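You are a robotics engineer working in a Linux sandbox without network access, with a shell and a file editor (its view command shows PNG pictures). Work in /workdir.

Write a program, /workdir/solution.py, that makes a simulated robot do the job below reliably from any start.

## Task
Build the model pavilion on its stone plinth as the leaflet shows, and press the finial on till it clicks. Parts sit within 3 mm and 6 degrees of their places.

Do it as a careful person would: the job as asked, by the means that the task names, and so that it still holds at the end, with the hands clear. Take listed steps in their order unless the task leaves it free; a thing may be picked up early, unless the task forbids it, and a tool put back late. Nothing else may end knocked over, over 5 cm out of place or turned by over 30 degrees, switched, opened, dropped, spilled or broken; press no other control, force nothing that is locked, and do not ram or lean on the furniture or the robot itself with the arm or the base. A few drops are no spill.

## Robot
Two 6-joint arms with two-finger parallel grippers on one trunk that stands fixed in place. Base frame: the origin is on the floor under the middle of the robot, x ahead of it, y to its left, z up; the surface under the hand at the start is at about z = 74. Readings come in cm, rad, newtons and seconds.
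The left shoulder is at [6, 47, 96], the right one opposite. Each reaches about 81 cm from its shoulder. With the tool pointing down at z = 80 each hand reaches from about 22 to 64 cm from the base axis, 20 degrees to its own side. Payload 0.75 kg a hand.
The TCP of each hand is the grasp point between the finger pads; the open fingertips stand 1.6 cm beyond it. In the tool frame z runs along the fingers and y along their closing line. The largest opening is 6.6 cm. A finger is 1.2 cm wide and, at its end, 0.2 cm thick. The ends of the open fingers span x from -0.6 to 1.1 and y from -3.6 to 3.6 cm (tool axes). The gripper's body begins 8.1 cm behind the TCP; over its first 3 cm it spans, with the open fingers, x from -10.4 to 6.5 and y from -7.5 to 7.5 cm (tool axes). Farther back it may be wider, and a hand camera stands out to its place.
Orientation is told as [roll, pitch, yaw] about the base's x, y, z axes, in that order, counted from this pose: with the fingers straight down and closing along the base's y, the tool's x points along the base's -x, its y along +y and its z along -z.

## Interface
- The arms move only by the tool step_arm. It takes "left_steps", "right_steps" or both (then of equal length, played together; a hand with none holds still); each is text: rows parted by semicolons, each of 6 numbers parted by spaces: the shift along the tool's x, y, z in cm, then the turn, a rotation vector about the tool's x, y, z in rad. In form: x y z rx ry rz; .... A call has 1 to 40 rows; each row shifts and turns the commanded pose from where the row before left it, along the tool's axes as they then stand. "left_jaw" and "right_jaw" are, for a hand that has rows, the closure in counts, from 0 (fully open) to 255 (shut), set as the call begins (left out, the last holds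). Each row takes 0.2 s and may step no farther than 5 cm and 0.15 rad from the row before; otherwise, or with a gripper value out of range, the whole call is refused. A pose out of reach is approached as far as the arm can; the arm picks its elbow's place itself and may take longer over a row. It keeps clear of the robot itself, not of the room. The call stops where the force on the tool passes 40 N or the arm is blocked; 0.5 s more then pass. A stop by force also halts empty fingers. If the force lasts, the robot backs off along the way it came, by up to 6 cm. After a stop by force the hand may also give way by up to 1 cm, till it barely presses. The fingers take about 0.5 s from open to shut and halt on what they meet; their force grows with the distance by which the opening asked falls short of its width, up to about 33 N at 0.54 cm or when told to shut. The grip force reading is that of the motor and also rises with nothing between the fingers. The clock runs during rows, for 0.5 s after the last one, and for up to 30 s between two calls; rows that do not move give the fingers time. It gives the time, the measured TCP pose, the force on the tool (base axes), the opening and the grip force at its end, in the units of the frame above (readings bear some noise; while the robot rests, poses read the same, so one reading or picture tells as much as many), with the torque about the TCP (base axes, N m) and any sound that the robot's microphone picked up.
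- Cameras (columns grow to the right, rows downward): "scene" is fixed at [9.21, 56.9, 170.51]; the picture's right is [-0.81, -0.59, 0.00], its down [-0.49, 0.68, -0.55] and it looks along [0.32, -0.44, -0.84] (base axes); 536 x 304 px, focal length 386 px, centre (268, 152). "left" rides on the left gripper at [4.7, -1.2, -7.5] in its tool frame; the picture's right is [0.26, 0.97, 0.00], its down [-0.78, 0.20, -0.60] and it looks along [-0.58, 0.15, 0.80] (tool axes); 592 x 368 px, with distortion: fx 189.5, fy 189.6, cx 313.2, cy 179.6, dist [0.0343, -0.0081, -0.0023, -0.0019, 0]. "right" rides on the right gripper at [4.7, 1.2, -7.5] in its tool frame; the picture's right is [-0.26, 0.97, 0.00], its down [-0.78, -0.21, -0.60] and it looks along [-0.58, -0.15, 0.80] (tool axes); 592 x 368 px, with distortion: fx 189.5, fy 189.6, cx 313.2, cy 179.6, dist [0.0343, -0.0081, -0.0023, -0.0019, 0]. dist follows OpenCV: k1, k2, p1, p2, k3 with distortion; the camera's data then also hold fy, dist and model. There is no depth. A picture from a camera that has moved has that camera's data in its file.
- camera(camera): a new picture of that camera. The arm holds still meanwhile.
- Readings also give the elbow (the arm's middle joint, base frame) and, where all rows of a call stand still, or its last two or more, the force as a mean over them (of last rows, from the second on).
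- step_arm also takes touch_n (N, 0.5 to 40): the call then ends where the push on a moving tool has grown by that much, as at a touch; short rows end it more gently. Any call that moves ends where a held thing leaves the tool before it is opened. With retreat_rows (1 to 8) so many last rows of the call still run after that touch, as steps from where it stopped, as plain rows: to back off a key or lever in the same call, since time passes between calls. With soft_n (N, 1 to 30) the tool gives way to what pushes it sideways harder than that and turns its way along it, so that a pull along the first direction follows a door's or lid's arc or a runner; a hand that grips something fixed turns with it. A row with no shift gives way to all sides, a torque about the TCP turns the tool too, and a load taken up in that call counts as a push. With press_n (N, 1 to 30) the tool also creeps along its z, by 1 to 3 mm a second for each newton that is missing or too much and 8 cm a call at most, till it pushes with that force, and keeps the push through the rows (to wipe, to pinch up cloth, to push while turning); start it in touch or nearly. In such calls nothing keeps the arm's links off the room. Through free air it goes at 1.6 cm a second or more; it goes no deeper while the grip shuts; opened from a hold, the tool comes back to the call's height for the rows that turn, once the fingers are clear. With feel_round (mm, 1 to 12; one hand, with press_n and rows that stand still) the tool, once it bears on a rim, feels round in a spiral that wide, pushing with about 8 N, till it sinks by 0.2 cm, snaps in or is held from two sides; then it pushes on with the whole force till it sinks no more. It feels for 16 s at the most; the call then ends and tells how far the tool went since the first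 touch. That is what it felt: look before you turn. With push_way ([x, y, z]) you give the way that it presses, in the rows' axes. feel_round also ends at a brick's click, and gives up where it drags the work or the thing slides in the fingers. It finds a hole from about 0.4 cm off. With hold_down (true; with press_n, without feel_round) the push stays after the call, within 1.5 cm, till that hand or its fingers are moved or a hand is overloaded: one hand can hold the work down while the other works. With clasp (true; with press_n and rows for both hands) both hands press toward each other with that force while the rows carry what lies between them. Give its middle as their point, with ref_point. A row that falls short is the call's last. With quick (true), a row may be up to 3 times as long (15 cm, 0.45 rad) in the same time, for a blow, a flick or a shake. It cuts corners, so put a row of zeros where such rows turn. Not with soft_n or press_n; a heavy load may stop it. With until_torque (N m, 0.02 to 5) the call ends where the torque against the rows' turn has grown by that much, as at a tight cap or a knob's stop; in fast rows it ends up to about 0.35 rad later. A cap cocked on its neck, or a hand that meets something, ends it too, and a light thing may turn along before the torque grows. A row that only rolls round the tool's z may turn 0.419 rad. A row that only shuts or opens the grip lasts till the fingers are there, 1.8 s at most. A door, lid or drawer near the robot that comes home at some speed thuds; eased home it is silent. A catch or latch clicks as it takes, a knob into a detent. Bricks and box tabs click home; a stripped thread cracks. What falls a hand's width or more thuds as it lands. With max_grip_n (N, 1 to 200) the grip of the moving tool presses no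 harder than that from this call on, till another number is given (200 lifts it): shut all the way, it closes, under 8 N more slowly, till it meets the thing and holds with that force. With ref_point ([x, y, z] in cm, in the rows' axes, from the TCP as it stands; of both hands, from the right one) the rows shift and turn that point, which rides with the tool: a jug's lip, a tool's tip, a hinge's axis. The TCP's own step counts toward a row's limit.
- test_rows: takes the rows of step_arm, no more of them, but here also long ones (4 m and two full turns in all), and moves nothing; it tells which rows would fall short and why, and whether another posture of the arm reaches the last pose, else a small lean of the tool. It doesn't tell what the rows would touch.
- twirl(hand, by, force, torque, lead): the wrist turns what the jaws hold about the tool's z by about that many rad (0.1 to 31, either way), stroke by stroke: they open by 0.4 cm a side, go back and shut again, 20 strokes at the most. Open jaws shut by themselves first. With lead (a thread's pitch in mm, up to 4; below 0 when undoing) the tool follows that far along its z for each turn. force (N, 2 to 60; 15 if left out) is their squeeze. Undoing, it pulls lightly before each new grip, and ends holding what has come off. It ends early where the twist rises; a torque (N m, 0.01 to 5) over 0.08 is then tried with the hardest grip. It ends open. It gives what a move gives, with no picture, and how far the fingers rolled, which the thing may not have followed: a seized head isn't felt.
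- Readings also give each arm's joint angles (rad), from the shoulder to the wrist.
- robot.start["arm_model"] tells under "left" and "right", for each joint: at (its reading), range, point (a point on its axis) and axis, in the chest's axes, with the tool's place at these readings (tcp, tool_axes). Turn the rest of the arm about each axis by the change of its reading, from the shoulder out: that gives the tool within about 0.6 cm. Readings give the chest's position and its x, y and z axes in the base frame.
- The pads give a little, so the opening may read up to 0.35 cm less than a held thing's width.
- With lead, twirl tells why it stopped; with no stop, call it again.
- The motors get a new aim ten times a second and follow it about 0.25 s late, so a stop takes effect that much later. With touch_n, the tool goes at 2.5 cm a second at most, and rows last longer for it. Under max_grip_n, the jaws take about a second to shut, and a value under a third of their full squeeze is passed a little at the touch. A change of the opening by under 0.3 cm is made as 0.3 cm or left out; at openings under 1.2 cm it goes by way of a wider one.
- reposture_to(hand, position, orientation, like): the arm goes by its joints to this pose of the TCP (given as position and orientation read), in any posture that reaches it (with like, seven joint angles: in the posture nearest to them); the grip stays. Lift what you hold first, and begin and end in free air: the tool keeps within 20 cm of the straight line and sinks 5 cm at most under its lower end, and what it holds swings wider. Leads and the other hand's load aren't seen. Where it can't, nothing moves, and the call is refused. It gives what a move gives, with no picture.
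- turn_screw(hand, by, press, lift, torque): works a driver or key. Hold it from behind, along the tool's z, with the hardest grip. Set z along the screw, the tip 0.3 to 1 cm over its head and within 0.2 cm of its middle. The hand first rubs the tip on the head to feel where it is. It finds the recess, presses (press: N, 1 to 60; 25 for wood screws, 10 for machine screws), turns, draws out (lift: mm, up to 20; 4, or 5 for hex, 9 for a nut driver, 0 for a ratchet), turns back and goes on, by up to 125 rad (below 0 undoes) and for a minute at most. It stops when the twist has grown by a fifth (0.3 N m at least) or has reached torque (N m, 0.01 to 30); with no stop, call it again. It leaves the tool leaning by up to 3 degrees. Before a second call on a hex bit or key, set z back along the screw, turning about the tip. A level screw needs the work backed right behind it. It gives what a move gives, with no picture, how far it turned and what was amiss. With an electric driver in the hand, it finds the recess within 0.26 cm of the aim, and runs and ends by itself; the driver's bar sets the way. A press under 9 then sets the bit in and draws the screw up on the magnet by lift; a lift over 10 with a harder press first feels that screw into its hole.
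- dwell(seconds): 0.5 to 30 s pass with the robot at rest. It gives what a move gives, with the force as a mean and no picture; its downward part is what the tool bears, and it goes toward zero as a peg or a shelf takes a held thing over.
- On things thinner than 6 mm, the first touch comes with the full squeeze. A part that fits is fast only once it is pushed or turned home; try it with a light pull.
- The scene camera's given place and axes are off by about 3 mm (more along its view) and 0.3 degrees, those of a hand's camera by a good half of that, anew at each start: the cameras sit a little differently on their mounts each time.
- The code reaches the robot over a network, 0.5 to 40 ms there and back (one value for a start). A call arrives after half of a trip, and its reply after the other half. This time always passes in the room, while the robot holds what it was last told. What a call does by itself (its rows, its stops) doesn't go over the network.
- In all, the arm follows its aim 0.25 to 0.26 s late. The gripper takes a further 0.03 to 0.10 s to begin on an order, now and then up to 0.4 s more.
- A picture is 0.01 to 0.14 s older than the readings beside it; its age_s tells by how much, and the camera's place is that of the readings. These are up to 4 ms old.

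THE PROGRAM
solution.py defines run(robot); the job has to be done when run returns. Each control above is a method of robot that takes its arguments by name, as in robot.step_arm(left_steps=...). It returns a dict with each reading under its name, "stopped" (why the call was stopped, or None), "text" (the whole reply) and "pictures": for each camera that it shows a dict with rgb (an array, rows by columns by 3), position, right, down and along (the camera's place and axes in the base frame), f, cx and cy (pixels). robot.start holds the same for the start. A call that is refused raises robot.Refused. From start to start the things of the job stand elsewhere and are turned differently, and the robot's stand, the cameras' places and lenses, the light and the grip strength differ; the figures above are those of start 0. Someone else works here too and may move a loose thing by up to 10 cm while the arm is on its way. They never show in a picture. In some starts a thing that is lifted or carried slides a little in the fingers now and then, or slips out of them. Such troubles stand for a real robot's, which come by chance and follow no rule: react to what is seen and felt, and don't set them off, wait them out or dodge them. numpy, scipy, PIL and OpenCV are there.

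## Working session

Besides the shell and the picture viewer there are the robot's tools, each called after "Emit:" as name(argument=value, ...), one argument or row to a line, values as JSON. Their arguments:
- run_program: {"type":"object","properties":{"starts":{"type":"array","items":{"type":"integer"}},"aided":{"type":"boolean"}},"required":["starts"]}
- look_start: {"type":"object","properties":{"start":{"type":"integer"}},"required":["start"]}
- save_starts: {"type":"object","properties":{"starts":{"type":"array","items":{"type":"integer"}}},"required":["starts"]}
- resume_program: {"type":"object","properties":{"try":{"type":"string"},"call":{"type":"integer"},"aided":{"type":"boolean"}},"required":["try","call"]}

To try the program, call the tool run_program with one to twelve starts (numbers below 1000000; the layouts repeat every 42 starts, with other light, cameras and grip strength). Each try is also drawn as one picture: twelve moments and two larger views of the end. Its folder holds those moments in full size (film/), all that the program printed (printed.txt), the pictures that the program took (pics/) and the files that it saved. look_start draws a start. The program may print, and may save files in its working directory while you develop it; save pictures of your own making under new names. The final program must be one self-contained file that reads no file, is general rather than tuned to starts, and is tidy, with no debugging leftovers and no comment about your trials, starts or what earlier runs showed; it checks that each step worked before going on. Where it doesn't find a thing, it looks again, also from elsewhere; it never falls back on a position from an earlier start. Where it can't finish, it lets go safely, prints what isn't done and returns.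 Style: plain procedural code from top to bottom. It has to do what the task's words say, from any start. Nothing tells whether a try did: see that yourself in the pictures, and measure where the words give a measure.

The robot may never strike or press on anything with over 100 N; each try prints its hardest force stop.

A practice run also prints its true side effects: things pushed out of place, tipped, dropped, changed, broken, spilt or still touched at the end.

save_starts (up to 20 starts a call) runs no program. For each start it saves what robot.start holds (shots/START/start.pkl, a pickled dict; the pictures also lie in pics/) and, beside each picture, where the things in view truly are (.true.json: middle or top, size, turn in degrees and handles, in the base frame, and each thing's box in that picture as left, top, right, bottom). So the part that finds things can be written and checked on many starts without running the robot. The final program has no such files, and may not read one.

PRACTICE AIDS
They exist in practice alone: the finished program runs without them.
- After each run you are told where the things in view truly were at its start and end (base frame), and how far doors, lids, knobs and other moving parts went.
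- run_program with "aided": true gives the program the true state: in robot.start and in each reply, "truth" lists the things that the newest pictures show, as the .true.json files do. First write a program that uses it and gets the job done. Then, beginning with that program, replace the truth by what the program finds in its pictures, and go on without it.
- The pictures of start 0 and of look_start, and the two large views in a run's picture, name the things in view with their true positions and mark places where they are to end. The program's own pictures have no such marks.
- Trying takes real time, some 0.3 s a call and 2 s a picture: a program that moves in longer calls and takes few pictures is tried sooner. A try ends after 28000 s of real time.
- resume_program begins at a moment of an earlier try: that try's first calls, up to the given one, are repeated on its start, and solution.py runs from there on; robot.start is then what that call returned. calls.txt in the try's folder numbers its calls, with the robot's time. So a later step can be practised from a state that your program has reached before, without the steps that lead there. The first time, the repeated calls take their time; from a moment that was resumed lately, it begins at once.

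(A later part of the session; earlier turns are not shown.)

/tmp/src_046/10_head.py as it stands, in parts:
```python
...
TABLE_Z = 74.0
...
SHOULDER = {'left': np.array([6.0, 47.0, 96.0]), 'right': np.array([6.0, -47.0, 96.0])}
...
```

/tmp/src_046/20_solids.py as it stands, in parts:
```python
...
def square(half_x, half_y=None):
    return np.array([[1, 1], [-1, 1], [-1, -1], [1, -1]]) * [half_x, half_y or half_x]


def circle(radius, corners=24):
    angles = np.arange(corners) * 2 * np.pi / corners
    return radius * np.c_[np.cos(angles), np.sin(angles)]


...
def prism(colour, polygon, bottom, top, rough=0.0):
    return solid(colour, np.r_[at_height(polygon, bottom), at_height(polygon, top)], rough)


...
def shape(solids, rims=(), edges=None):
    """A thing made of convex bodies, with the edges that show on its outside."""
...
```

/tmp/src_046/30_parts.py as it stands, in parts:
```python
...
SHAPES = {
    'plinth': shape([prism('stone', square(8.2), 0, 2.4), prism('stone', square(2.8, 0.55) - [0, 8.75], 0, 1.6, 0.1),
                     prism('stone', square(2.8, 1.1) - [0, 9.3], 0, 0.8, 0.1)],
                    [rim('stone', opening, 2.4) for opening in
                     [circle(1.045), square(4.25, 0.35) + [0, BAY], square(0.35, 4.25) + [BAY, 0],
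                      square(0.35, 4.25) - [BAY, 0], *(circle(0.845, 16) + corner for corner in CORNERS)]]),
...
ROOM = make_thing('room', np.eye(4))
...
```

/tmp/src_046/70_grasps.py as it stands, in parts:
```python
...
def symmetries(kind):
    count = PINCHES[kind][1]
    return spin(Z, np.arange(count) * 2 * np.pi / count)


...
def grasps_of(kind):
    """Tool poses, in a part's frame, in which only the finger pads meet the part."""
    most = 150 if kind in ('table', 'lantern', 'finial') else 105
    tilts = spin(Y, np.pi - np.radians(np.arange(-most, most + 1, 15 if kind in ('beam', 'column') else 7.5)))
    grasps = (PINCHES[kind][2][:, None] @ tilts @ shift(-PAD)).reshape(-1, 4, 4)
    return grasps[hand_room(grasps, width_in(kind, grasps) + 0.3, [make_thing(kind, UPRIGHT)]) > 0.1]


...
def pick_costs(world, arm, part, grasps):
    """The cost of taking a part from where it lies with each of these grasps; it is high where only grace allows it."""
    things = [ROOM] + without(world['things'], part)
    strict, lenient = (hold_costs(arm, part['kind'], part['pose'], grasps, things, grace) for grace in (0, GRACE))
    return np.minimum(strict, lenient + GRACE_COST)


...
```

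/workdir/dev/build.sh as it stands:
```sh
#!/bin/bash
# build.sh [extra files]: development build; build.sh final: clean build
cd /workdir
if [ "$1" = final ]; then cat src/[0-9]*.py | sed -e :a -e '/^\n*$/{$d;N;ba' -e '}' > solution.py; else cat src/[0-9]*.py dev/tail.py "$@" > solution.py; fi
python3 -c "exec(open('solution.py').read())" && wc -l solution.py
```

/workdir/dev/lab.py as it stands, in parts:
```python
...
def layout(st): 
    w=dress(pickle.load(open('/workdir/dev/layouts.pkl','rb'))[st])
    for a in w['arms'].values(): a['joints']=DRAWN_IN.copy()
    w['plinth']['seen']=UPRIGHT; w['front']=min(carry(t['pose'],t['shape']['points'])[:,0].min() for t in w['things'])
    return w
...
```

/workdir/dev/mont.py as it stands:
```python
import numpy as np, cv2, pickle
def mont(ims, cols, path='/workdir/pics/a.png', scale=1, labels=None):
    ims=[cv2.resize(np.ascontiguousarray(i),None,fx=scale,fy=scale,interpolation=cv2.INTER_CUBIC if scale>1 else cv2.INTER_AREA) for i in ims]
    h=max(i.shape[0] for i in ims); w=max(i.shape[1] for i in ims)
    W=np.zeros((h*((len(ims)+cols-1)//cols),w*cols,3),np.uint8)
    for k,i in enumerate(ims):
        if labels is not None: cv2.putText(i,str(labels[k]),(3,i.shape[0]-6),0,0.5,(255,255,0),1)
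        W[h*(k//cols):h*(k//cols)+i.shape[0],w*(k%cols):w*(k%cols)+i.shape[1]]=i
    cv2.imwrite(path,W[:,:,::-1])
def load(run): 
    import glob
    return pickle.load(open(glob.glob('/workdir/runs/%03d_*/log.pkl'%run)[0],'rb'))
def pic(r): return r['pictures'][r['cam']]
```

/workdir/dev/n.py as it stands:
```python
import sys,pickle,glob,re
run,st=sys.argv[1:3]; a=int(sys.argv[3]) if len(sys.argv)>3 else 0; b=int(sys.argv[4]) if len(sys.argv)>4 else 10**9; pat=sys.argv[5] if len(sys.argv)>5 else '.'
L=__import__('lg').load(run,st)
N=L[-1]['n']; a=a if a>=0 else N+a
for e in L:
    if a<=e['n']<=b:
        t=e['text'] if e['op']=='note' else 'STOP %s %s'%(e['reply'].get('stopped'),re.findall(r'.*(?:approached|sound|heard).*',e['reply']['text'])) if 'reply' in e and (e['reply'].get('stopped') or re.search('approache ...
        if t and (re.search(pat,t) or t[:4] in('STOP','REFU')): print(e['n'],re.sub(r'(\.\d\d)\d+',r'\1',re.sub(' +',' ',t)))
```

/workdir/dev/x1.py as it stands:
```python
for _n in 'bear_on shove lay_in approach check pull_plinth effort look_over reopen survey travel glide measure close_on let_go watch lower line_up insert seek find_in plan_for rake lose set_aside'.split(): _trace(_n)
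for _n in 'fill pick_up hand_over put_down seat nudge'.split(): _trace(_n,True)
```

```bash
cd /workdir/dev; grep -n "'room'" -B1 -A6 ../src/30_parts.py | head -40; sed -n '/^def layout/,$p' lab.py; cat tail.py
```

```text
116-SHAPES['forearm'] = shape([prism('black', square(3.2), 0, FOREARM)])
117:SHAPES['room'] = shape([prism('black', square(120), 0, TABLE_Z), prism('black', square(20, 64) - [2.7, 0], 0, 84.5),
118-                        prism('black', square(20, 80) + [99, 0], 0, 90),
119-                        *(prism('black', circle(radius, 8) + place[:2], 84, top)
120-                          for place in SHOULDER.values() for radius, top in ((10.5, 88.5), (7, 100)))])
121-SHAPES['unseen'] = shape([prism('black', square(120), 0, TABLE_Z + 12)])
122:ROOM = make_thing('room', np.eye(4))
123-PALM_BALLS = np.array([[x, y, -8.9, 2.6] for x in (-1, 1) for y in (-5.8, -2.9, 0, 2.9, 5.8)]
124-                      + [[x, y, z, radius] for x, z, radius in ((-8.4, -11, 3.3), (4.9, -8.8, 2.1)) for y in (-1, 1)]
125-                      + [[0, 0, z, 4.6] for z in (-13, -16.5, -20)] + [[-5, 0, -12, 2.2]])
126-
127-
128-def hand_balls(opening):
def layout(st): 
    w=dress(pickle.load(open('/workdir/dev/layouts.pkl','rb'))[st])
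    for a in w['arms'].values(): a['joints']=DRAWN_IN.copy()
    w['plinth']['seen']=UPRIGHT; w['front']=min(carry(t['pose'],t['shape']['points'])[:,0].min() for t in w['things'])
    return w
if os.path.exists('/workdir/pics/a.png'): os.remove('/workdir/pics/a.png')

MM=np.array([10,10,10,1000,1000,1000])
def upgrade(w):
    rack=[t for t in w['things'] if t['kind']=='rack']
    for t in w['things']:
        if 'site' in t: continue
        if 'place' in t: t['site']='plinth'
        elif t['kind']=='rack': t.update(site='rack',place=UPRIGHT)
        elif rack and not among(t,[a['held'] for a in w['arms'].values()]):
            for k,p in IN_RACK:
                if k==t['kind'] and length((rack[0]['pose']@p-t['pose'])[:3,3])<1: t.update(site='rack',place=p)
    return w
def replayed(L,n,count=2):
    """the world before the measurement whose first picture is call n, with a robot that gives its pictures"""
    S=[e for e in shots(L) if e['n']>=n][:count]; w=fixed_places(upgrade(dress(pickle.loads(pickle.dumps(S[-1]["world"])))))
    P={e['kw']['camera']:dict(e['reply']['pictures'][e['kw']['camera']],rgb=rgb_of(e)) for e in S}
    class R:
        def camera(s,camera): return {'pictures':P}
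    w['robot']=R(); return w,[w['arms'][e['kw']['camera']] for e in S]
def fixed_places(w):
    for t in w['things']:
        if t.get('site')=='plinth' and t['kind'] in ('large roof','lantern','small roof'):
            t['place']=t['place'].copy(); t['place'][2,3]={'large roof':11.9,'lantern':16.3,'small roof':19.4}[t['kind']]
    return w
def spied(f,*a):
    V=[]; _l=G['look']
    def look(w,a):
        v=_l(w,a); V.append(v); return v
    G['look']=look
    try: r=f(*a)
    finally: G['look']=_l
    return r,V
def truths(e,word): return [t for t in e['reply'].get('truth',[]) if word in str(t.get('name') or t.get('thing'))]


# ================= development harness
import pickle as _pk, time as _time, traceback as _tb, copy as _copy, zlib as _zl, base64 as _b64
_F=[0,550,9999]; _LOG=[]; _W=[None]; _N=[0]
def _strip(o,memo=None):
    memo={} if memo is None else memo
    if id(o) in memo: return memo[id(o)]
    if isinstance(o,dict):
        d=memo[id(o)]={}
        for k,v in o.items():
            if k not in ('shape','robot','light','maps','blind'): d[k]=_strip(v,memo)
        return d
    if isinstance(o,(list,tuple)): return type(o)(_strip(v,memo) for v in o)
    return _copy.deepcopy(o)
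def _dress(o,seen=None):
    seen=set() if seen is None else seen
    if id(o) in seen: return o
    if isinstance(o,dict):
        seen.add(id(o))
        for v in list(o.values()): _dress(v,seen)
        if 'kind' in o and 'pose' in o: o['shape']=SHAPES[o['kind']]
    elif isinstance(o,(list,tuple)):
        for v in o: _dress(v,seen)
    return o
def note(*a):
    _LOG.append({'op':'note','n':_N[0],'text':' '.join(np.array2string(np.asarray(x),precision=3,suppress_small=True,max_line_width=200) if isinstance(x,(np.ndarray,float,np.floating)) else str(x) for x in a)})
class _Spy:
    def __init__(s,r): s.r=r; s.start=r.start; s.Refused=r.Refused
    def __getattr__(s,name):
        def f(**kw):
            if _N[0]-_F[0]>_F[1] or _N[0]>_F[2]: raise RuntimeError('slot takes too long')
            _N[0]+=1; e={'op':name,'kw':kw,'n':_N[0],'cpu':_time.process_time()}; _LOG.append(e)
            r=getattr(s.r,name)(**kw); e['reply']=q=dict(r); name=='camera' or q.pop('truth',0)
            if r.get('pictures'): q['pictures']={k:dict(p,rgb=cv2.imencode('.png',p['rgb'])[1]) for k,p in r['pictures'].items()}
            w=_W[0]
            if w:
                if name=='camera': e['world']=_strip(w)
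                e['cmd']={h:a['command'].copy() for h,a in w['arms'].items()}
            return r
        return f
_mk=make_world
def make_world(robot):
    _W[0]=_mk(robot); return _W[0]
def _brief(x):
    if isinstance(x,dict) and 'cost' in x: return 'plan(%.2f %s %s)'%(x['cost'],_brief(x.get('arm')),_brief(x.get('part')))
    if isinstance(x,dict): return x.get('kind') and '%s@%s'%(x['kind'],x['pose'][:3,3].round(1) if 'pose' in x else '') or x.get('hand') or ('' if 'arms' in x else '{}')
    if isinstance(x,tuple): return '('+' '.join(_brief(v) for v in x)+')'
    if isinstance(x,(float,np.floating)): return '%.2f'%x
    if isinstance(x,np.ndarray): return str(x.round(2)) if x.size<7 else '.'
    if isinstance(x,list): return str(np.round(x,2)) if x and isinstance(x[0],float) else '[%d]'%len(x)
    return str(x)
def _trace(name,snap=False):
    f=globals().get(name)
    if f is None: return
    def g(*a,**k):
        if name=='fill': _F[0]=_N[0]
        if snap and _W[0]: _LOG.append({'op':'snap','name':name,'n':_N[0],'state':_strip((_W[0],a[1:]))})
        n=_N[0]; t=_time.process_time(); r=f(*a,**k); note('%s[%d]'%(name,n),*[b for b in map(_brief,a) if len(b)>1 and name!='measure'],'->',_brief(r),'%.1fs'%(_time.process_time()-t)); return r
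    globals()[name]=g
_measure=measure
def measure(world,arms,groups,*a):
    r=_measure(world,arms,groups,*a); _LOG.append({'op':'fit','n':_N[0],'world':_strip(world),'part':([i for i,t in enumerate(world['things']) if t is groups[0][0][0]]+[0])[0]}); return r
def _resume(robot,blob):
    w,a=_dress(_pk.loads(_zl.decompress(_b64.b64decode(blob)))); w['robot']=robot; _W[0]=w; return w,a
_run=globals().get('run')
def run(robot):
    t=_time.time()
    try: (globals().get('trial') or _run)(_Spy(robot))
    except Exception as x: print(repr(x),_tb.extract_tb(x.__traceback__)[-1][1:3]); note(" < ".join("%s:%d"%(f.name,f.lineno) for f in _tb.extract_tb(x.__traceback__)[::-1]),repr(x))
    if _W[0]: _LOG.append({'op':'snap','name':'end','n':_N[0],'state':_strip((_W[0],()))})
    print('calls',_N[0],'pictures',sum(e['op']=='camera' for e in _LOG),'cpu %.0f real %.0f'%(_time.process_time(),_time.time()-t))
    b=_pk.dumps(_LOG)
    for k in range(0,len(b),30000000): open('log.part%02d'%(k//30000000),'wb').write(b[k:k+30000000])
```

```bash
cd /workdir/dev; cat > /tmp/far.py <<'EOF'
exec(open('lab.py').read())
LAY=pickle.load(open('/workdir/dev/layouts.pkl','rb'))
W=layout(10)
for t in W['things']: print(t['kind'],t['pose'][:3,3].round(1))
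import collections
ext=collections.defaultdict(list)
for st in LAY:
    for t in layout(st)['things']: ext[t['kind']].append(t['pose'][:2,3])
for k,v in ext.items(): v=np.array(v); print(k,v.min(0),v.max(0))
room0=SHAPES['room']
room1=shape([prism('black', square(120), 0, TABLE_Z), prism('black', square(20, 64) - [2.7, 0], 0, 84.5),
                        *(prism('black', circle(radius, 8) + place[:2], 84, top) for place in SHOULDER.values() for radius, top in ((10.5, 88.5), (7, 100)))])
for kind in ('lantern','small roof','finial','table','large roof'):
    p=[t for t in W['things'] if t['kind']==kind][0]
    var=symmetries(kind)[:,None]@grasps_of(kind)
    for y in (0,15,30):
        out=[]
        for r in room0,room1:
            ROOM['shape']=r; row=[]
            for x in (64,68,72,76,80):
                q=dict(p,pose=p['pose'].copy()); q['pose'][:2,3]=x,y
                V=dict(W,things=[])
                row.append(min(pick_costs(V,a,q,var).min() for a in W['arms'].values()))
            out.append(np.round(row,1))
        print(kind,y,*out)
EOF
python3 /tmp/far.py
```

```text
plinth [53.7 -9.4 74. ]
leaflet [ 75.8 -15.6  74. ]
rack [39.6 22.5 74. ]
column [36.9 26.5 74.5]
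column [37.2 32.1 74.5]
column [42.5 26.3 74.5]
column [42.8 31.9 74.5]
railing [39.6 21.2 75. ]
railing [39.4 16.7 75. ]
railing [39.2 12.3 75. ]
large roof [ 57.3 -31.5  74. ]
small roof [ 38.  -35.3  74. ]
lantern [ 65.4 -46.7  74. ]
table [53.5  8.3 74. ]
beam [59.9 21.2 75.4]
beam [67.8 12.9 74. ]
beam [52.5 25.7 75.4]
beam [30.2 15.3 74. ]
finial [ 35.6 -53.6  75.1]
plinth [ 31.883 -17.148] [58.222  8.414]
leaflet [ 59.067 -22.099] [76.453 16.262]
rack [25.267  6.279] [41.704 36.028]
column [22.424  9.603] [48.482 45.999]
railing [25.259 -3.683] [41.086 34.864]
large roof [ 41.687 -43.852] [ 60.823 -14.601]
small roof [ 24.127 -53.533] [ 50.057 -21.286]
lantern [ 21.779 -63.106] [65.403  8.326]
table [ 21.958 -25.564] [73.892 54.344]
beam [27.354 -8.447] [74.868 51.669]
finial [ 27.263 -61.678] [64.419 -5.845]
lantern 0 [10.8  inf  inf  inf  inf] [10.8  inf  inf  inf  inf]
lantern 15 [0.3 0.8 9.9 inf inf] [0.3 0.8 9.9 inf inf]
lantern 30 [0.  0.1 0.4 9.8 inf] [0.  0.1 0.4 9.5 inf]
small roof 0 [10.3  inf  inf  inf  inf] [10.3  inf  inf  inf  inf]
small roof 15 [0.1 0.6 1.5 inf inf] [0.1 0.6 1.5 inf inf]
small roof 30 [0.  0.  0.3 1.1 inf] [0.  0.  0.3 1.1 inf]
finial 0 [inf inf inf inf inf] [inf inf inf inf inf]
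finial 15 [9.4 inf inf inf inf] [9.4 inf inf inf inf]
finial 30 [ 0.5  2.  10.3  inf  inf] [ 0.5  2.  10.3  inf  inf]
table 0 [10.6  inf  inf  inf  inf] [10.6  inf  inf  inf  inf]
table 15 [0.2 0.7 1.8 inf inf] [0.2 0.7 1.8 inf inf]
table 30 [0.  0.1 0.4 1.2 inf] [0.  0.1 0.4 1.2 inf]
large roof 0 [inf inf inf inf inf] [inf inf inf inf inf]
large roof 15 [0.1 0.5 1.4 inf inf] [0.1 0.5 1.4 inf inf]
large roof 30 [0.  0.  0.3 1.1 inf] [0.  0.  0.3 1.1 inf]
```

```bash
cd /workdir/dev; cp -r ../src /tmp/src_047; ./build.sh dev/x1.py; timeout 500 python3 dry.py 5 2>&1 | tail -5; df -h /workdir | tail -1
```

```text
2405 solution.py
5  ta1:pavi. ra41:pavssi.n ra103:pavssi. ra149:pavssi. co194:pavi. co236:pavi. co279:pavi. co322:pavi. be390:pavi. be431:pavi. be471:pavvsi.n be535:pavvsi.n la620:pavi. la679:pavi. sm741:pavi. fi799:pavi. 867 [0. 0.] 64s
/dev/vda        252G   20G   62G  24% /
```

Emit:
run_program(
  starts=[169,170,177,178,181,184,186,187,188,189,194,205],
  aided=true,
)

```text
start 169: the program ran to its end; ended at 2021 s after 1245 calls; force stops 0; side effects: none; picture: runs/047_start169/film.png
truly, at the start (base frame, cm): 
truly, at the end (base frame, cm): stone plinth middle [44.7, -2.6, 75.2], turned -79.0 degrees; pavilion column middle [50.2, 4.0, 80.7], turned 25.0 degrees; pavilion column middle [52.3, -6.8, 80.7], turned 11.0 degrees; pavilion column middle [41.4, -8.9, 80.7], turned -5.0 degrees; pavilion column middle [39.4, 1.9, 80.7], turned -154.0 degrees; pavilion railing middle [46.8, -7.8, 77.7], turned 11.0 degrees; pavilion railing middle [44.7, 3.0, 77.7], turned 11.0 degrees; pavilion railing middle [51.2, -1.4, 77.7], turned 101.0 degrees; model table middle [45.8, -2.4, 77.5], turned -56.0 degrees;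 pavilion beam middle [44.8, 3.0, 85.8], turned 11.0 degrees; large pavilion roof middle [45.9, -2.3, 88.4], turned -169.0 degrees; pavilion lantern middle [46.0, -2.3, 92.1], turned -79.0 degrees; small pavilion roof middle [46.0, -2.3, 96.1], turned 102.0 degrees; roof finial middle [46.0, -2.3, 99.7], turned 174.0 degrees
The pavilion is built.
calls 1245 pictures 283 cpu 206 real 2034

start 170: the program ran to its end; ended at 1954 s after 1277 calls; force stops 0; side effects: none; picture: runs/047_start170/film.png
truly, at the start (base frame, cm): 
truly, at the end (base frame, cm): stone plinth middle [46.3, -1.1, 75.2], turned -88.0 degrees; pavilion column middle [53.1, -6.5, 80.7], turned -43.0 degrees; pavilion railing middle [47.5, -6.6, 77.7], turned -178.0 degrees; pavilion railing middle [52.9, -0.9, 77.7], turned -88.0 degrees; model table middle [47.4, -1.1, 77.5], turned 158.0 degrees; pavilion beam middle [52.9, -0.9, 85.9], turned 92.0 degrees; large pavilion roof middle [47.4, -0.9, 88.5], turned -88.0 degrees; pavilion lantern middle [47.4, -0.9, 92.2], turned -178.0 degrees; small pavilion roof middle [47.5, -0.9, 96.1], turned 92.0 degrees; roof finial middle [47.5, -0.9, 99.7], turned -169.0 degrees; parts holder middle [35.2, 24.8, 74.9], turned -85.0 degrees
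The pavilion is built.
calls 1277 pictures 268 cpu 183 real 1947

start 177: the program ran to its end; ended at 1939 s after 1274 calls; force stops 0; side effects: none; picture: runs/047_start177/film.png
truly, at the start (base frame, cm): 
truly, at the end (base frame, cm): stone plinth middle [49.0, 1.3, 75.2], turned -90.0 degrees; pavilion column middle [44.6, 6.8, 80.7], turned -119.0 degrees; pavilion column middle [44.5, -4.2, 80.7], turned -136.0 degrees; pavilion column middle [55.6, -4.2, 80.7], turned -92.0 degrees; pavilion railing middle [55.6, 1.2, 77.7], turned 90.0 degrees; pavilion railing middle [50.0, -4.2, 77.7], turned 0.0 degrees; model table middle [50.1, 1.3, 77.5], turned -156.0 degrees; pavilion beam middle [55.6, 1.3, 85.9], turned -90.0 degrees; large pavilion roof middle [50.0, 1.4, 88.5], turned -90.0 degrees; pavilion lantern middle [50.1, 1.4, 92.1], turned 180.0 degrees; small pavilion roof middle [50.1, 1.3, 96.1], turned 180.0 degrees; roof finial middle [50.1, 1.3, 99.7], turned -171.0 degrees
Not done. Not seen in place: railing
calls 1274 pictures 268 cpu 193 real 1928

start 178: the program ran to its end; ended at 2300 s after 1400 calls; force stops 0; side effects: none; picture: runs/047_start178/film.png
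truly, at the start (base frame, cm): 
truly, at the end (base frame, cm): stone plinth middle [51.7, -9.8, 75.2], turned -88.0 degrees; pavilion column middle [58.5, -15.1, 80.7], turned -151.0 degrees; pavilion column middle [58.2, -4.1, 80.7], turned 75.0 degrees; pavilion column middle [47.5, -15.4, 80.7], turned 17.0 degrees; pavilion column middle [47.2, -4.4, 80.7], turned -167.0 degrees; pavilion railing middle [52.9, -15.2, 77.7], turned -179.0 degrees; pavilion railing middle [58.3, -9.5, 77.7], turned -88.0 degrees; pavilion railing middle [52.6, -4.3, 77.7], turned -178.0 degrees; model table middle [52.8, -9.7, 77.5], turned 20.0 degrees; pavilion beam middle [58.3, -9.6, 85.9], turned -88.0 degrees; pavilion beam middle [47.4, -9.8, 85.9], turned 92.0 degrees; large pavilion roof middle [52.8, -9.8, 88.5], turned -89.0 degrees; pavilion lantern middle [52.9, -9.8, 92.2], turned -89.0 degrees; small pavilion roof middle [52.9, -9.7, 96.1], turned 1.0 degrees; roof finial middle [52.9, -9.7, 99.7], turned 152.0 degrees
The pavilion is built.
calls 1400 pictures 287 cpu 246 real 2328

start 181: the program ran to its end; ended at 2214 s after 1392 calls; force stops 0; side effects: none; picture: runs/047_start181/film.png
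truly, at the start (base frame, cm): stone plinth middle [53.7, 1.4, 75.2], turned -80.0 degrees; pavilion column middle [49.0, 34.4, 80.2], turned -118.0 degrees; pavilion column middle [46.4, 29.4, 80.2], turned -118.0 degrees; pavilion column middle [44.0, 37.0, 80.2], turned -118.0 degrees; pavilion column middle [41.5, 32.0, 80.2], turned -118.0 degrees; pavilion railing middle [41.5, 26.1, 77.1], turned -28.0 degrees; pavilion railing middle [39.5, 22.1, 77.1], turned -28.0 degrees; pavilion railing middle [37.4, 18.1, 77.1], turned -28.0 degrees; model table middle [38.1, -10.1, 75.9], turned -76.0 degrees; pavilion beam middle [27.6, 10.4, 74.7], turned -91.0 degrees; pavilion beam middle [42.5, 47.5, 74.7], turned 35.0 degrees; pavilion beam middle [58.1, 30.9, 74.7], turned -85.0 degrees; pavilion beam middle [65.2, 31.0, 74.7], turned -116.0 degrees; large pavilion roof middle [55.7, -24.1, 76.6], turned 106.0 degrees; pavilion lantern middle [39.1, 8.0, 75.9], turned 98.0 degrees; small pavilion roof middle [36.7, -29.2, 76.7], turned 16.0 degrees
truly, at the end (base frame, cm): stone plinth middle [50.3, 1.5, 75.2], turned -79.0 degrees; pavilion column middle [44.9, 6.1, 80.7], turned -139.0 degrees; pavilion column middle [47.0, -4.7, 80.7], turned 161.0 degrees; pavilion column middle [57.8, -2.6, 80.7], turned 130.0 degrees; pavilion railing middle [50.3, 7.2, 77.7], turned -169.0 degrees; pavilion railing middle [52.3, -3.7, 77.7], turned 11.0 degrees; pavilion railing middle [56.8, 2.8, 77.7], turned 101.0 degrees; model table middle [51.3, 1.7, 77.5], turned -124.0 degrees; pavilion beam middle [45.9, 0.7, 85.9], turned 101.0 degrees; large pavilion roof middle [51.3, 1.7, 88.4], turned 11.0 degrees; pavilion lantern middle [51.3, 1.7, 92.1], turned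 11.0 degrees; small pavilion roof middle [51.3, 1.6, 96.1], turned 101.0 degrees; roof finial middle [51.3, 1.6, 99.7], turned -106.0 degrees; parts holder middle [41.8, 27.1, 74.9], turned -117.0 degrees
The pavilion is built.
calls 1392 pictures 320 cpu 251 real 2242

start 184: the program ran to its end; ended at 1911 s after 1211 calls; force stops 0; side effects: none; picture: runs/047_start184/film.png
truly, at the start (base frame, cm): 
truly, at the end (base frame, cm): stone plinth middle [48.5, -7.3, 75.2], turned 6.0 degrees; pavilion column middle [54.4, -11.2, 80.7], turned -69.0 degrees; pavilion column middle [43.4, -12.3, 80.7], turned -26.0 degrees; pavilion column middle [42.4, -1.3, 80.7], turned 126.0 degrees; pavilion railing middle [42.9, -6.8, 77.7], turned 96.0 degrees; pavilion railing middle [53.9, -5.8, 77.7], turned 96.0 degrees; pavilion railing middle [47.8, -0.8, 77.7], turned -174.0 degrees; model table middle [48.4, -6.3, 77.5], turned -43.0 degrees; large pavilion roof middle [48.3, -6.3, 88.5], turned -84.0 degrees; pavilion lantern middle [48.4, -6.3, 92.2], turned -84.0 degrees; small pavilion roof middle [48.4, -6.2, 96.1], turned 96.0 degrees; roof finial middle [48.4, -6.2, 99.7], turned 168.0 degrees
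The pavilion is built.
calls 1211 pictures 258 cpu 230 real 2071

start 186: the program ran to its end; ended at 2029 s after 1268 calls; force stops 0; side effects: none; picture: runs/047_start186/film.png
truly, at the start (base frame, cm): stone plinth middle [55.9, 7.9, 75.2], turned 93.0 degrees; pavilion column middle [40.3, 43.9, 80.2], turned -90.0 degrees; pavilion column middle [40.3, 38.3, 80.2], turned -90.0 degrees; pavilion column middle [34.7, 43.8, 80.2], turned -90.0 degrees; pavilion column middle [34.7, 38.2, 80.2], turned -90.0 degrees; pavilion railing middle [37.6, 33.1, 77.1], turned 0.0 degrees; pavilion railing middle [37.6, 28.6, 77.1], turned 0.0 degrees; pavilion railing middle [37.7, 24.1, 77.1], turned 0.0 degrees; model table middle [49.7, 31.3, 75.9], turned 179.0 degrees; pavilion beam middle [51.0, 46.9, 74.7], turned 93.0 degrees; pavilion beam middle [67.0, 39.4, 74.7], turned 92.0 degrees; pavilion beam middle [56.9, 33.7, 74.7], turned -81.0 degrees; pavilion beam middle [63.0, 34.7, 74.7], turned -94.0 degrees; large pavilion roof middle [54.9, -15.2, 76.6], turned 170.0 degrees; pavilion lantern middle [38.2, 1.3, 75.9], turned 97.0 degrees; small pavilion roof middle [40.2, -36.5, 76.7], turned 122.0 degrees
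truly, at the end (base frame, cm): stone plinth middle [52.6, 8.2, 75.2], turned 95.0 degrees; pavilion column middle [57.5, 3.0, 80.7], turned -70.0 degrees; pavilion column middle [46.5, 2.2, 80.7], turned 19.0 degrees; pavilion column middle [56.5, 14.0, 80.7], turned 19.0 degrees; pavilion column middle [45.5, 13.1, 80.7], turned 5.0 degrees; pavilion railing middle [51.1, 13.6, 77.7], turned -175.0 degrees; pavilion railing middle [46.0, 7.7, 77.7], turned -85.0 degrees; pavilion railing middle [51.9, 2.6, 77.7], turned 5.0 degrees; model table middle [51.4, 8.1, 77.5], turned -91.0 degrees; pavilion beam middle [57.0, 8.5, 85.9], turned 95.0 degrees; large pavilion roof middle [51.5, 8.0, 88.5], turned -85.0 degrees; pavilion lantern middle [51.5, 8.1, 92.2], turned 95.0 degrees; small pavilion roof middle [51.5, 8.1, 96.1], turned -85.0 degrees; roof finial middle [51.5, 8.1, 99.7], turned -92.0 degrees; parts holder middle [37.4, 33.9, 74.9], turned -90.0 degrees
The pavilion is built.
calls 1268 pictures 260 cpu 180 real 1949

start 187: the program ran to its end; ended at 1913 s after 1196 calls; force stops 0; side effects: none; picture: runs/047_start187/film.png
truly, at the start (base frame, cm): stone plinth middle [58.0, -13.2, 75.2], turned -5.0 degrees; pavilion column middle [40.8, 17.3, 80.2], turned -92.0 degrees; pavilion column middle [40.6, 11.7, 80.2], turned -92.0 degrees; pavilion column middle [35.2, 17.6, 80.2], turned -92.0 degrees; pavilion column middle [35.0, 12.0, 80.2], turned -92.0 degrees; pavilion railing middle [37.6, 6.7, 77.1], turned -2.0 degrees; pavilion railing middle [37.4, 2.2, 77.1], turned -2.0 degrees; pavilion railing middle [37.2, -2.3, 77.1], turned -2.0 degrees; model table middle [67.5, 19.7, 75.9], turned -20.0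 degrees; pavilion beam middle [39.7, 26.8, 74.7], turned -19.0 degrees; pavilion beam middle [50.8, 13.9, 74.7], turned -103.0 degrees; pavilion beam middle [56.6, 6.6, 74.7], turned -98.0 degrees; pavilion beam middle [62.6, 15.9, 74.7], turned -89.0 degrees; large pavilion roof middle [56.6, -44.2, 76.6], turned -100.0 degrees; pavilion lantern middle [31.8, -16.6, 75.9], turned -133.0 degrees; small pavilion roof middle [36.5, -41.7, 76.7], turned 36.0 degrees
truly, at the end (base frame, cm): stone plinth middle [55.2, -14.7, 75.2], turned -4.0 degrees; pavilion column middle [49.4, -18.7, 80.7], turned -49.0 degrees; pavilion column middle [60.4, -19.4, 80.7], turned -49.0 degrees; pavilion column middle [50.2, -7.7, 80.7], turned -96.0 degrees; pavilion column middle [61.2, -8.5, 80.7], turned -110.0 degrees; pavilion railing middle [49.8, -13.3, 77.7], turned 86.0 degrees; pavilion railing middle [55.6, -8.1, 77.7], turned -4.0 degrees; pavilion railing middle [60.8, -14.0, 77.7], turned 86.0 degrees; model table middle [55.3, -13.6, 77.5], turned -18.0 degrees; pavilion beam middle [55.7, -8.1, 85.9], turned 176.0 degrees; large pavilion roof middle [55.4, -13.6, 88.5], turned 175.0 degrees; pavilion lantern middle [55.4, -13.6, 92.1], turned -94.0 degrees; small pavilion roof middle [55.5, -13.5, 96.1], turned -4.0 degrees; roof finial middle [55.5, -13.5, 99.7], turned 149.0 degrees
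The pavilion is built.
calls 1196 pictures 260 cpu 193 real 1959

start 188: the program ran to its end; ended at 2402 s after 1461 calls; force stops 0; side effects: none; picture: runs/047_start188/film.png
truly, at the start (base frame, cm): 
truly, at the end (base frame, cm): stone plinth middle [48.2, -6.6, 75.2], turned 87.0 degrees; pavilion column middle [52.3, -12.3, 80.7], turned -138.0 degrees; pavilion column middle [41.3, -11.7, 80.7], turned -138.0 degrees; pavilion column middle [41.9, -0.6, 80.7], turned 131.0 degrees; pavilion column middle [52.9, -1.3, 80.7], turned -140.0 degrees; pavilion railing middle [46.7, -12.0, 77.7], turned 177.0 degrees; pavilion railing middle [41.6, -6.2, 77.7], turned -94.0 degrees; pavilion railing middle [47.4, -1.0, 77.7], turned -4.0 degrees; model table middle [47.1, -6.5, 77.5], turned 111.0 degrees; large pavilion roof middle [47.2, -6.5, 88.5], turned 87.0 degrees; pavilion lantern middle [47.2, -6.5, 92.2], turned 177.0 degrees; small pavilion roof middle [47.1, -6.5, 96.1], turned 177.0 degrees; roof finial middle [47.1, -6.5, 99.7], turned 172.0 degrees
The pavilion is built.
calls 1461 pictures 321 cpu 223 real 2270

start 189: the program ran to its end; ended at 1824 s after 1176 calls; force stops 0; side effects: none; picture: runs/047_start189/film.png
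truly, at the start (base frame, cm): 
truly, at the end (base frame, cm): stone plinth middle [47.0, -10.2, 75.2], turned -154.0 degrees; pavilion column middle [44.9, -18.5, 80.7], turned -40.0 degrees; pavilion column middle [40.2, -8.6, 80.7], turned -19.0 degrees; pavilion column middle [54.9, -13.7, 80.7], turned -154.0 degrees; pavilion railing middle [52.5, -8.8, 77.7], turned 116.0 degrees; pavilion railing middle [42.6, -13.6, 77.7], turned 116.0 degrees; pavilion railing middle [49.9, -16.1, 77.7], turned 26.0 degrees; large pavilion roof middle [47.5, -11.2, 88.5], turned -154.0 degrees; pavilion lantern middle [47.6, -11.1, 92.1], turned 116.0 degrees; small pavilion roof middle [47.6, -11.1, 96.1], turned 26.0 degrees; roof finial middle [47.6, -11.1, 99.7], turned -66.0 degrees
The pavilion is built.
calls 1176 pictures 249 cpu 177 real 1824

start 194: the program ran to its end; ended at 2278 s after 1418 calls; force stops 0; side effects: none; picture: runs/047_start194/film.png
truly, at the start (base frame, cm): stone plinth middle [55.8, -3.3, 75.2], turned -6.0 degrees; pavilion column middle [43.4, 30.3, 80.2], turned -104.0 degrees; pavilion column middle [42.1, 24.9, 80.2], turned -104.0 degrees; pavilion column middle [38.0, 31.6, 80.2], turned -104.0 degrees; pavilion column middle [36.7, 26.2, 80.2], turned -104.0 degrees; pavilion railing middle [38.2, 20.5, 77.1], turned -14.0 degrees; pavilion railing middle [37.1, 16.1, 77.1], turned -14.0 degrees; pavilion railing middle [36.0, 11.8, 77.1], turned -14.0 degrees; model table middle [41.2, -1.9, 75.9], turned -14.0 degrees; pavilion beam middle [50.8, 31.5, 74.7], turned -93.0 degrees; pavilion beam middle [72.2, 21.3, 74.7], turned -83.0 degrees; pavilion beam middle [57.4, 23.6, 74.7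], turned -84.0 degrees; pavilion beam middle [67.8, 20.3, 74.7], turned -89.0 degrees; large pavilion roof middle [61.6, -37.6, 76.6], turned 7.0 degrees; pavilion lantern middle [36.4, -22.1, 75.9], turned 52.0 degrees; small pavilion roof middle [40.7, -39.4, 76.7], turned 75.0 degrees
truly, at the end (base frame, cm): stone plinth middle [51.9, -2.8, 75.2], turned -6.0 degrees; pavilion column middle [46.0, -6.6, 80.7], turned -157.0 degrees; pavilion column middle [57.0, -7.7, 80.7], turned 144.0 degrees; pavilion column middle [47.1, 4.4, 80.7], turned 114.0 degrees; pavilion railing middle [46.6, -1.1, 77.7], turned -96.0 degrees; pavilion railing middle [57.5, -2.2, 77.7], turned 84.0 degrees; pavilion railing middle [52.5, 3.8, 77.7], turned -6.0 degrees; model table middle [52.1, -1.6, 77.5], turned 76.0 degrees; pavilion beam middle [46.5, -1.1, 85.9], turned -96.0 degrees; pavilion beam middle [51.5, -7.2, 85.9], turned 174.0 degrees; large pavilion roof middle [51.9, -1.7, 88.5], turned -6.0 degrees; pavilion lantern middle [51.9, -1.7, 92.1], turned -7.0 degrees; small pavilion roof middle [51.9, -1.7, 96.1], turned -7.0 degrees; roof finial middle [51.9, -1.7, 99.7], turned 170.0 degrees
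The pavilion is built.
calls 1418 pictures 307 cpu 202 real 2151

start 205: the program ran to its end; ended at 1778 s after 1152 calls; force stops 0; side effects: none; picture: runs/047_start205/film.png
truly, at the start (base frame, cm): 
truly, at the end (base frame, cm): stone plinth middle [27.3, -3.6, 75.2], turned -101.0 degrees; large pavilion roof middle [28.4, -3.9, 88.5], turned -11.0 degrees; small pavilion roof middle [28.4, -3.8, 96.1], turned 79.0 degrees; roof finial middle [28.4, -3.8, 99.7], turned 178.0 degrees
The pavilion is built.
calls 1152 pictures 237 cpu 189 real 1818
```

```bash
cd /workdir/dev; python3 s.py 047; python3 n.py 047 177 0 2000 'inspect railing'
```

```text
169| ta67:LPkpv. ra168:pwss. ra219:pw^wss. ra290:phws. co350:pv. co391:pv. co449:pv. co503:pv. be577:pv. be619:phv. be683:pw^wvv.n be777:Lkphw^wvv.n la958:pv. la1022:pv. sm1090:pv. fi1147:pv<snap>_. 
170| ta128:v_uv_upv. ra172:pwss. ra227:pwss. ra284:phws. co342:pv^v. co410:pv^v. co498:p.v. co569:pv. be641:pv. be687:phv. be744:pwvv.n be831:Lkphw^w^wv.n la1013:pv. la1074:pv. sm1140:pv. fi1201:pv<snap>_. 
177| ta129:v_uv_upv. ra170:pwss. ra222:pw^ws. ra312:pwss. co360:pv^v. co435:pv. co477:pv^v. co559:pv. be634:pv. be680:LPkpv. be774:phw^w^wvv.n be897:pwv.n la1002:pv. la1063:pv. sm1129:pv. fi1199:pv<snap>_. 
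178| ta67:pv. ra106:phws. ra165:phwss. ra235:phwss. co300:phv. co383:phv^v. co494:pv^v. co593:phv. be682:pv. be727:Lkphv. be837:phwvv.n be933:Lkphwv.n la1106:pv. la1167:pv. sm1243:pv. fi1314:pv<snap>_. 
181| ta129:v_uv_uLPkpv. ra226:phw^w^wswss.pwss.pwss. ra455:pwss. ra515:pwss. co562:pv. co605:pv. co661:pv. co706:pv. be788:pv. be829:pv. be872:phw^wv.n be966:Lkpwv.n la1090:pv. la1152:pv. sm1221:pv. fi1280:pv^^^^^^v<snap>_. 
184| ta129:v_uv_upv. ra172:phwss. ra238:pwss. ra286:pwss. co336:pv. co387:phv. co452:pv. co499:pv. be574:pv. be613:phv. be671:phw^wvv.n be781:pwv^^wv.n la927:pv. la986:pv. sm1051:pv. fi1125:pv^v<snap>_. 
186| ta150:vuv_uv_upv. ra192:pwss. ra240:pwss. ra299:pws.n co363:pv^v. co463:pv. co512:pv. co563:pv. be638:pv. be683:Lkpv. be762:pwv.n be841:pwv.n la942:pv. la1005:pv. sm1071:p!<thud>kpv. fi1184:p.v<snap>_. 
187| ta96:uv_uupdpv. ra157:pwss. ra210:pwss. ra258:pwss. co306:pv. co349:pv. co395:pv. co450:pv. be521:phv. be580:phv. be638:phw^wvv.n be743:phwvv.nn la880:pv. la949:pv. sm1029:pv. fi1090:pdpv<snap>_. 
188| ta66:LPkp.hHHHhv. ra222:LPkpwss. ra326:pwss. ra377:phwss. co442:pv^v. co535:pv. co581:phv. co647:pv^v. be752:phv. be809:pv. be852:pwvv.pw^wv.n be1006:Lkphw^wvv.n la1185:pv. la1257:pv. sm1319:pv. fi1387:pv<snap>_. 
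189| ta125:v_uv_upv. ra169:pw^ws. ra222:pwss. ra269:phwss. co338:pv. co391:pv. co447:pv. co500:pv. be568:phv. be629:phv. be689:pwv.n be767:pwv^w^wv.n la904:pv. la968:pv. sm1030:pv. fi1101:pv<snap>_. 
194| ta131:v_uv_upv. ra171:pw^wss. ra241:phwss. ra305:pwss. co358:pv. co409:pv. co460:phv. co521:pv. be608:LPkpv. be684:LkPp!kphv. be824:phwv^w^w^w^wvv.n be1001:Lkphwv.n la1135:pv. la1198:pv. sm1272:pv. fi1340:pv<snap>_. 
205| ta147:v_uv_uv_upv^v. ra210:pws. ra255:pwss. ra317:phws. co374:pv. co428:pv. co477:pv. co538:pv. be622:pv. be663:pv. be713:pwv.n be782:pwv.n la877:pv. la939:pv. sm1010:pv. fi1072:pv<snap>_. 
634  inspect railing 0.75 [ 0.24 -0.11 -0.18] 0.21
634  inspect railing 0.55 [-0.20 -0.81 -0.12] 0.30
634  inspect railing 0.60 [ 0.05 -0.46 -0.07] 0.09
1002  inspect railing 0.80 [ 0.57 -0.01 -0.31 ] 0.
1002  inspect railing 0.83 [-0.28 -0.88 -0.24] 0.
1002  inspect railing 0.63 [-0.29 -0.50 0.02] 0.
1063  inspect railing 0.60 [ 0.59 -0.09 -0.36] 0.
1063  inspect railing 0.65 [-0.53 -2.13 0.02] 0.
1063  inspect railing 0.53 [-0.11 -0.95 0.03] 0.
1129  inspect railing 0.63 [ 0.80 -0.09 -0.29] 0.
1129  inspect railing 0.77 [-0.41 -1.12 0.14 ] 0.
1129  inspect railing 0.82 [ 0.12 -0.91 0.08] 0.
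1199  inspect railing 0.87 [ 0.81 -0.03 -0.28 ] 0.
1199  inspect railing 0.84 [-1.02 -2.04 0.26] 0.
1199  inspect railing 0.70 [ 0.13 -1.10 0.19] 0.
1243 STOP None ['heard: snap']
1272  inspect railing 0.89 [ 0.65 0.05 -0.24] 0.
1272  inspect railing 0.76 [-0.29 -3.37 0.16] 0.
1272  inspect railing 0.84 [ 0.01 -0.96 0.24] 0.
```

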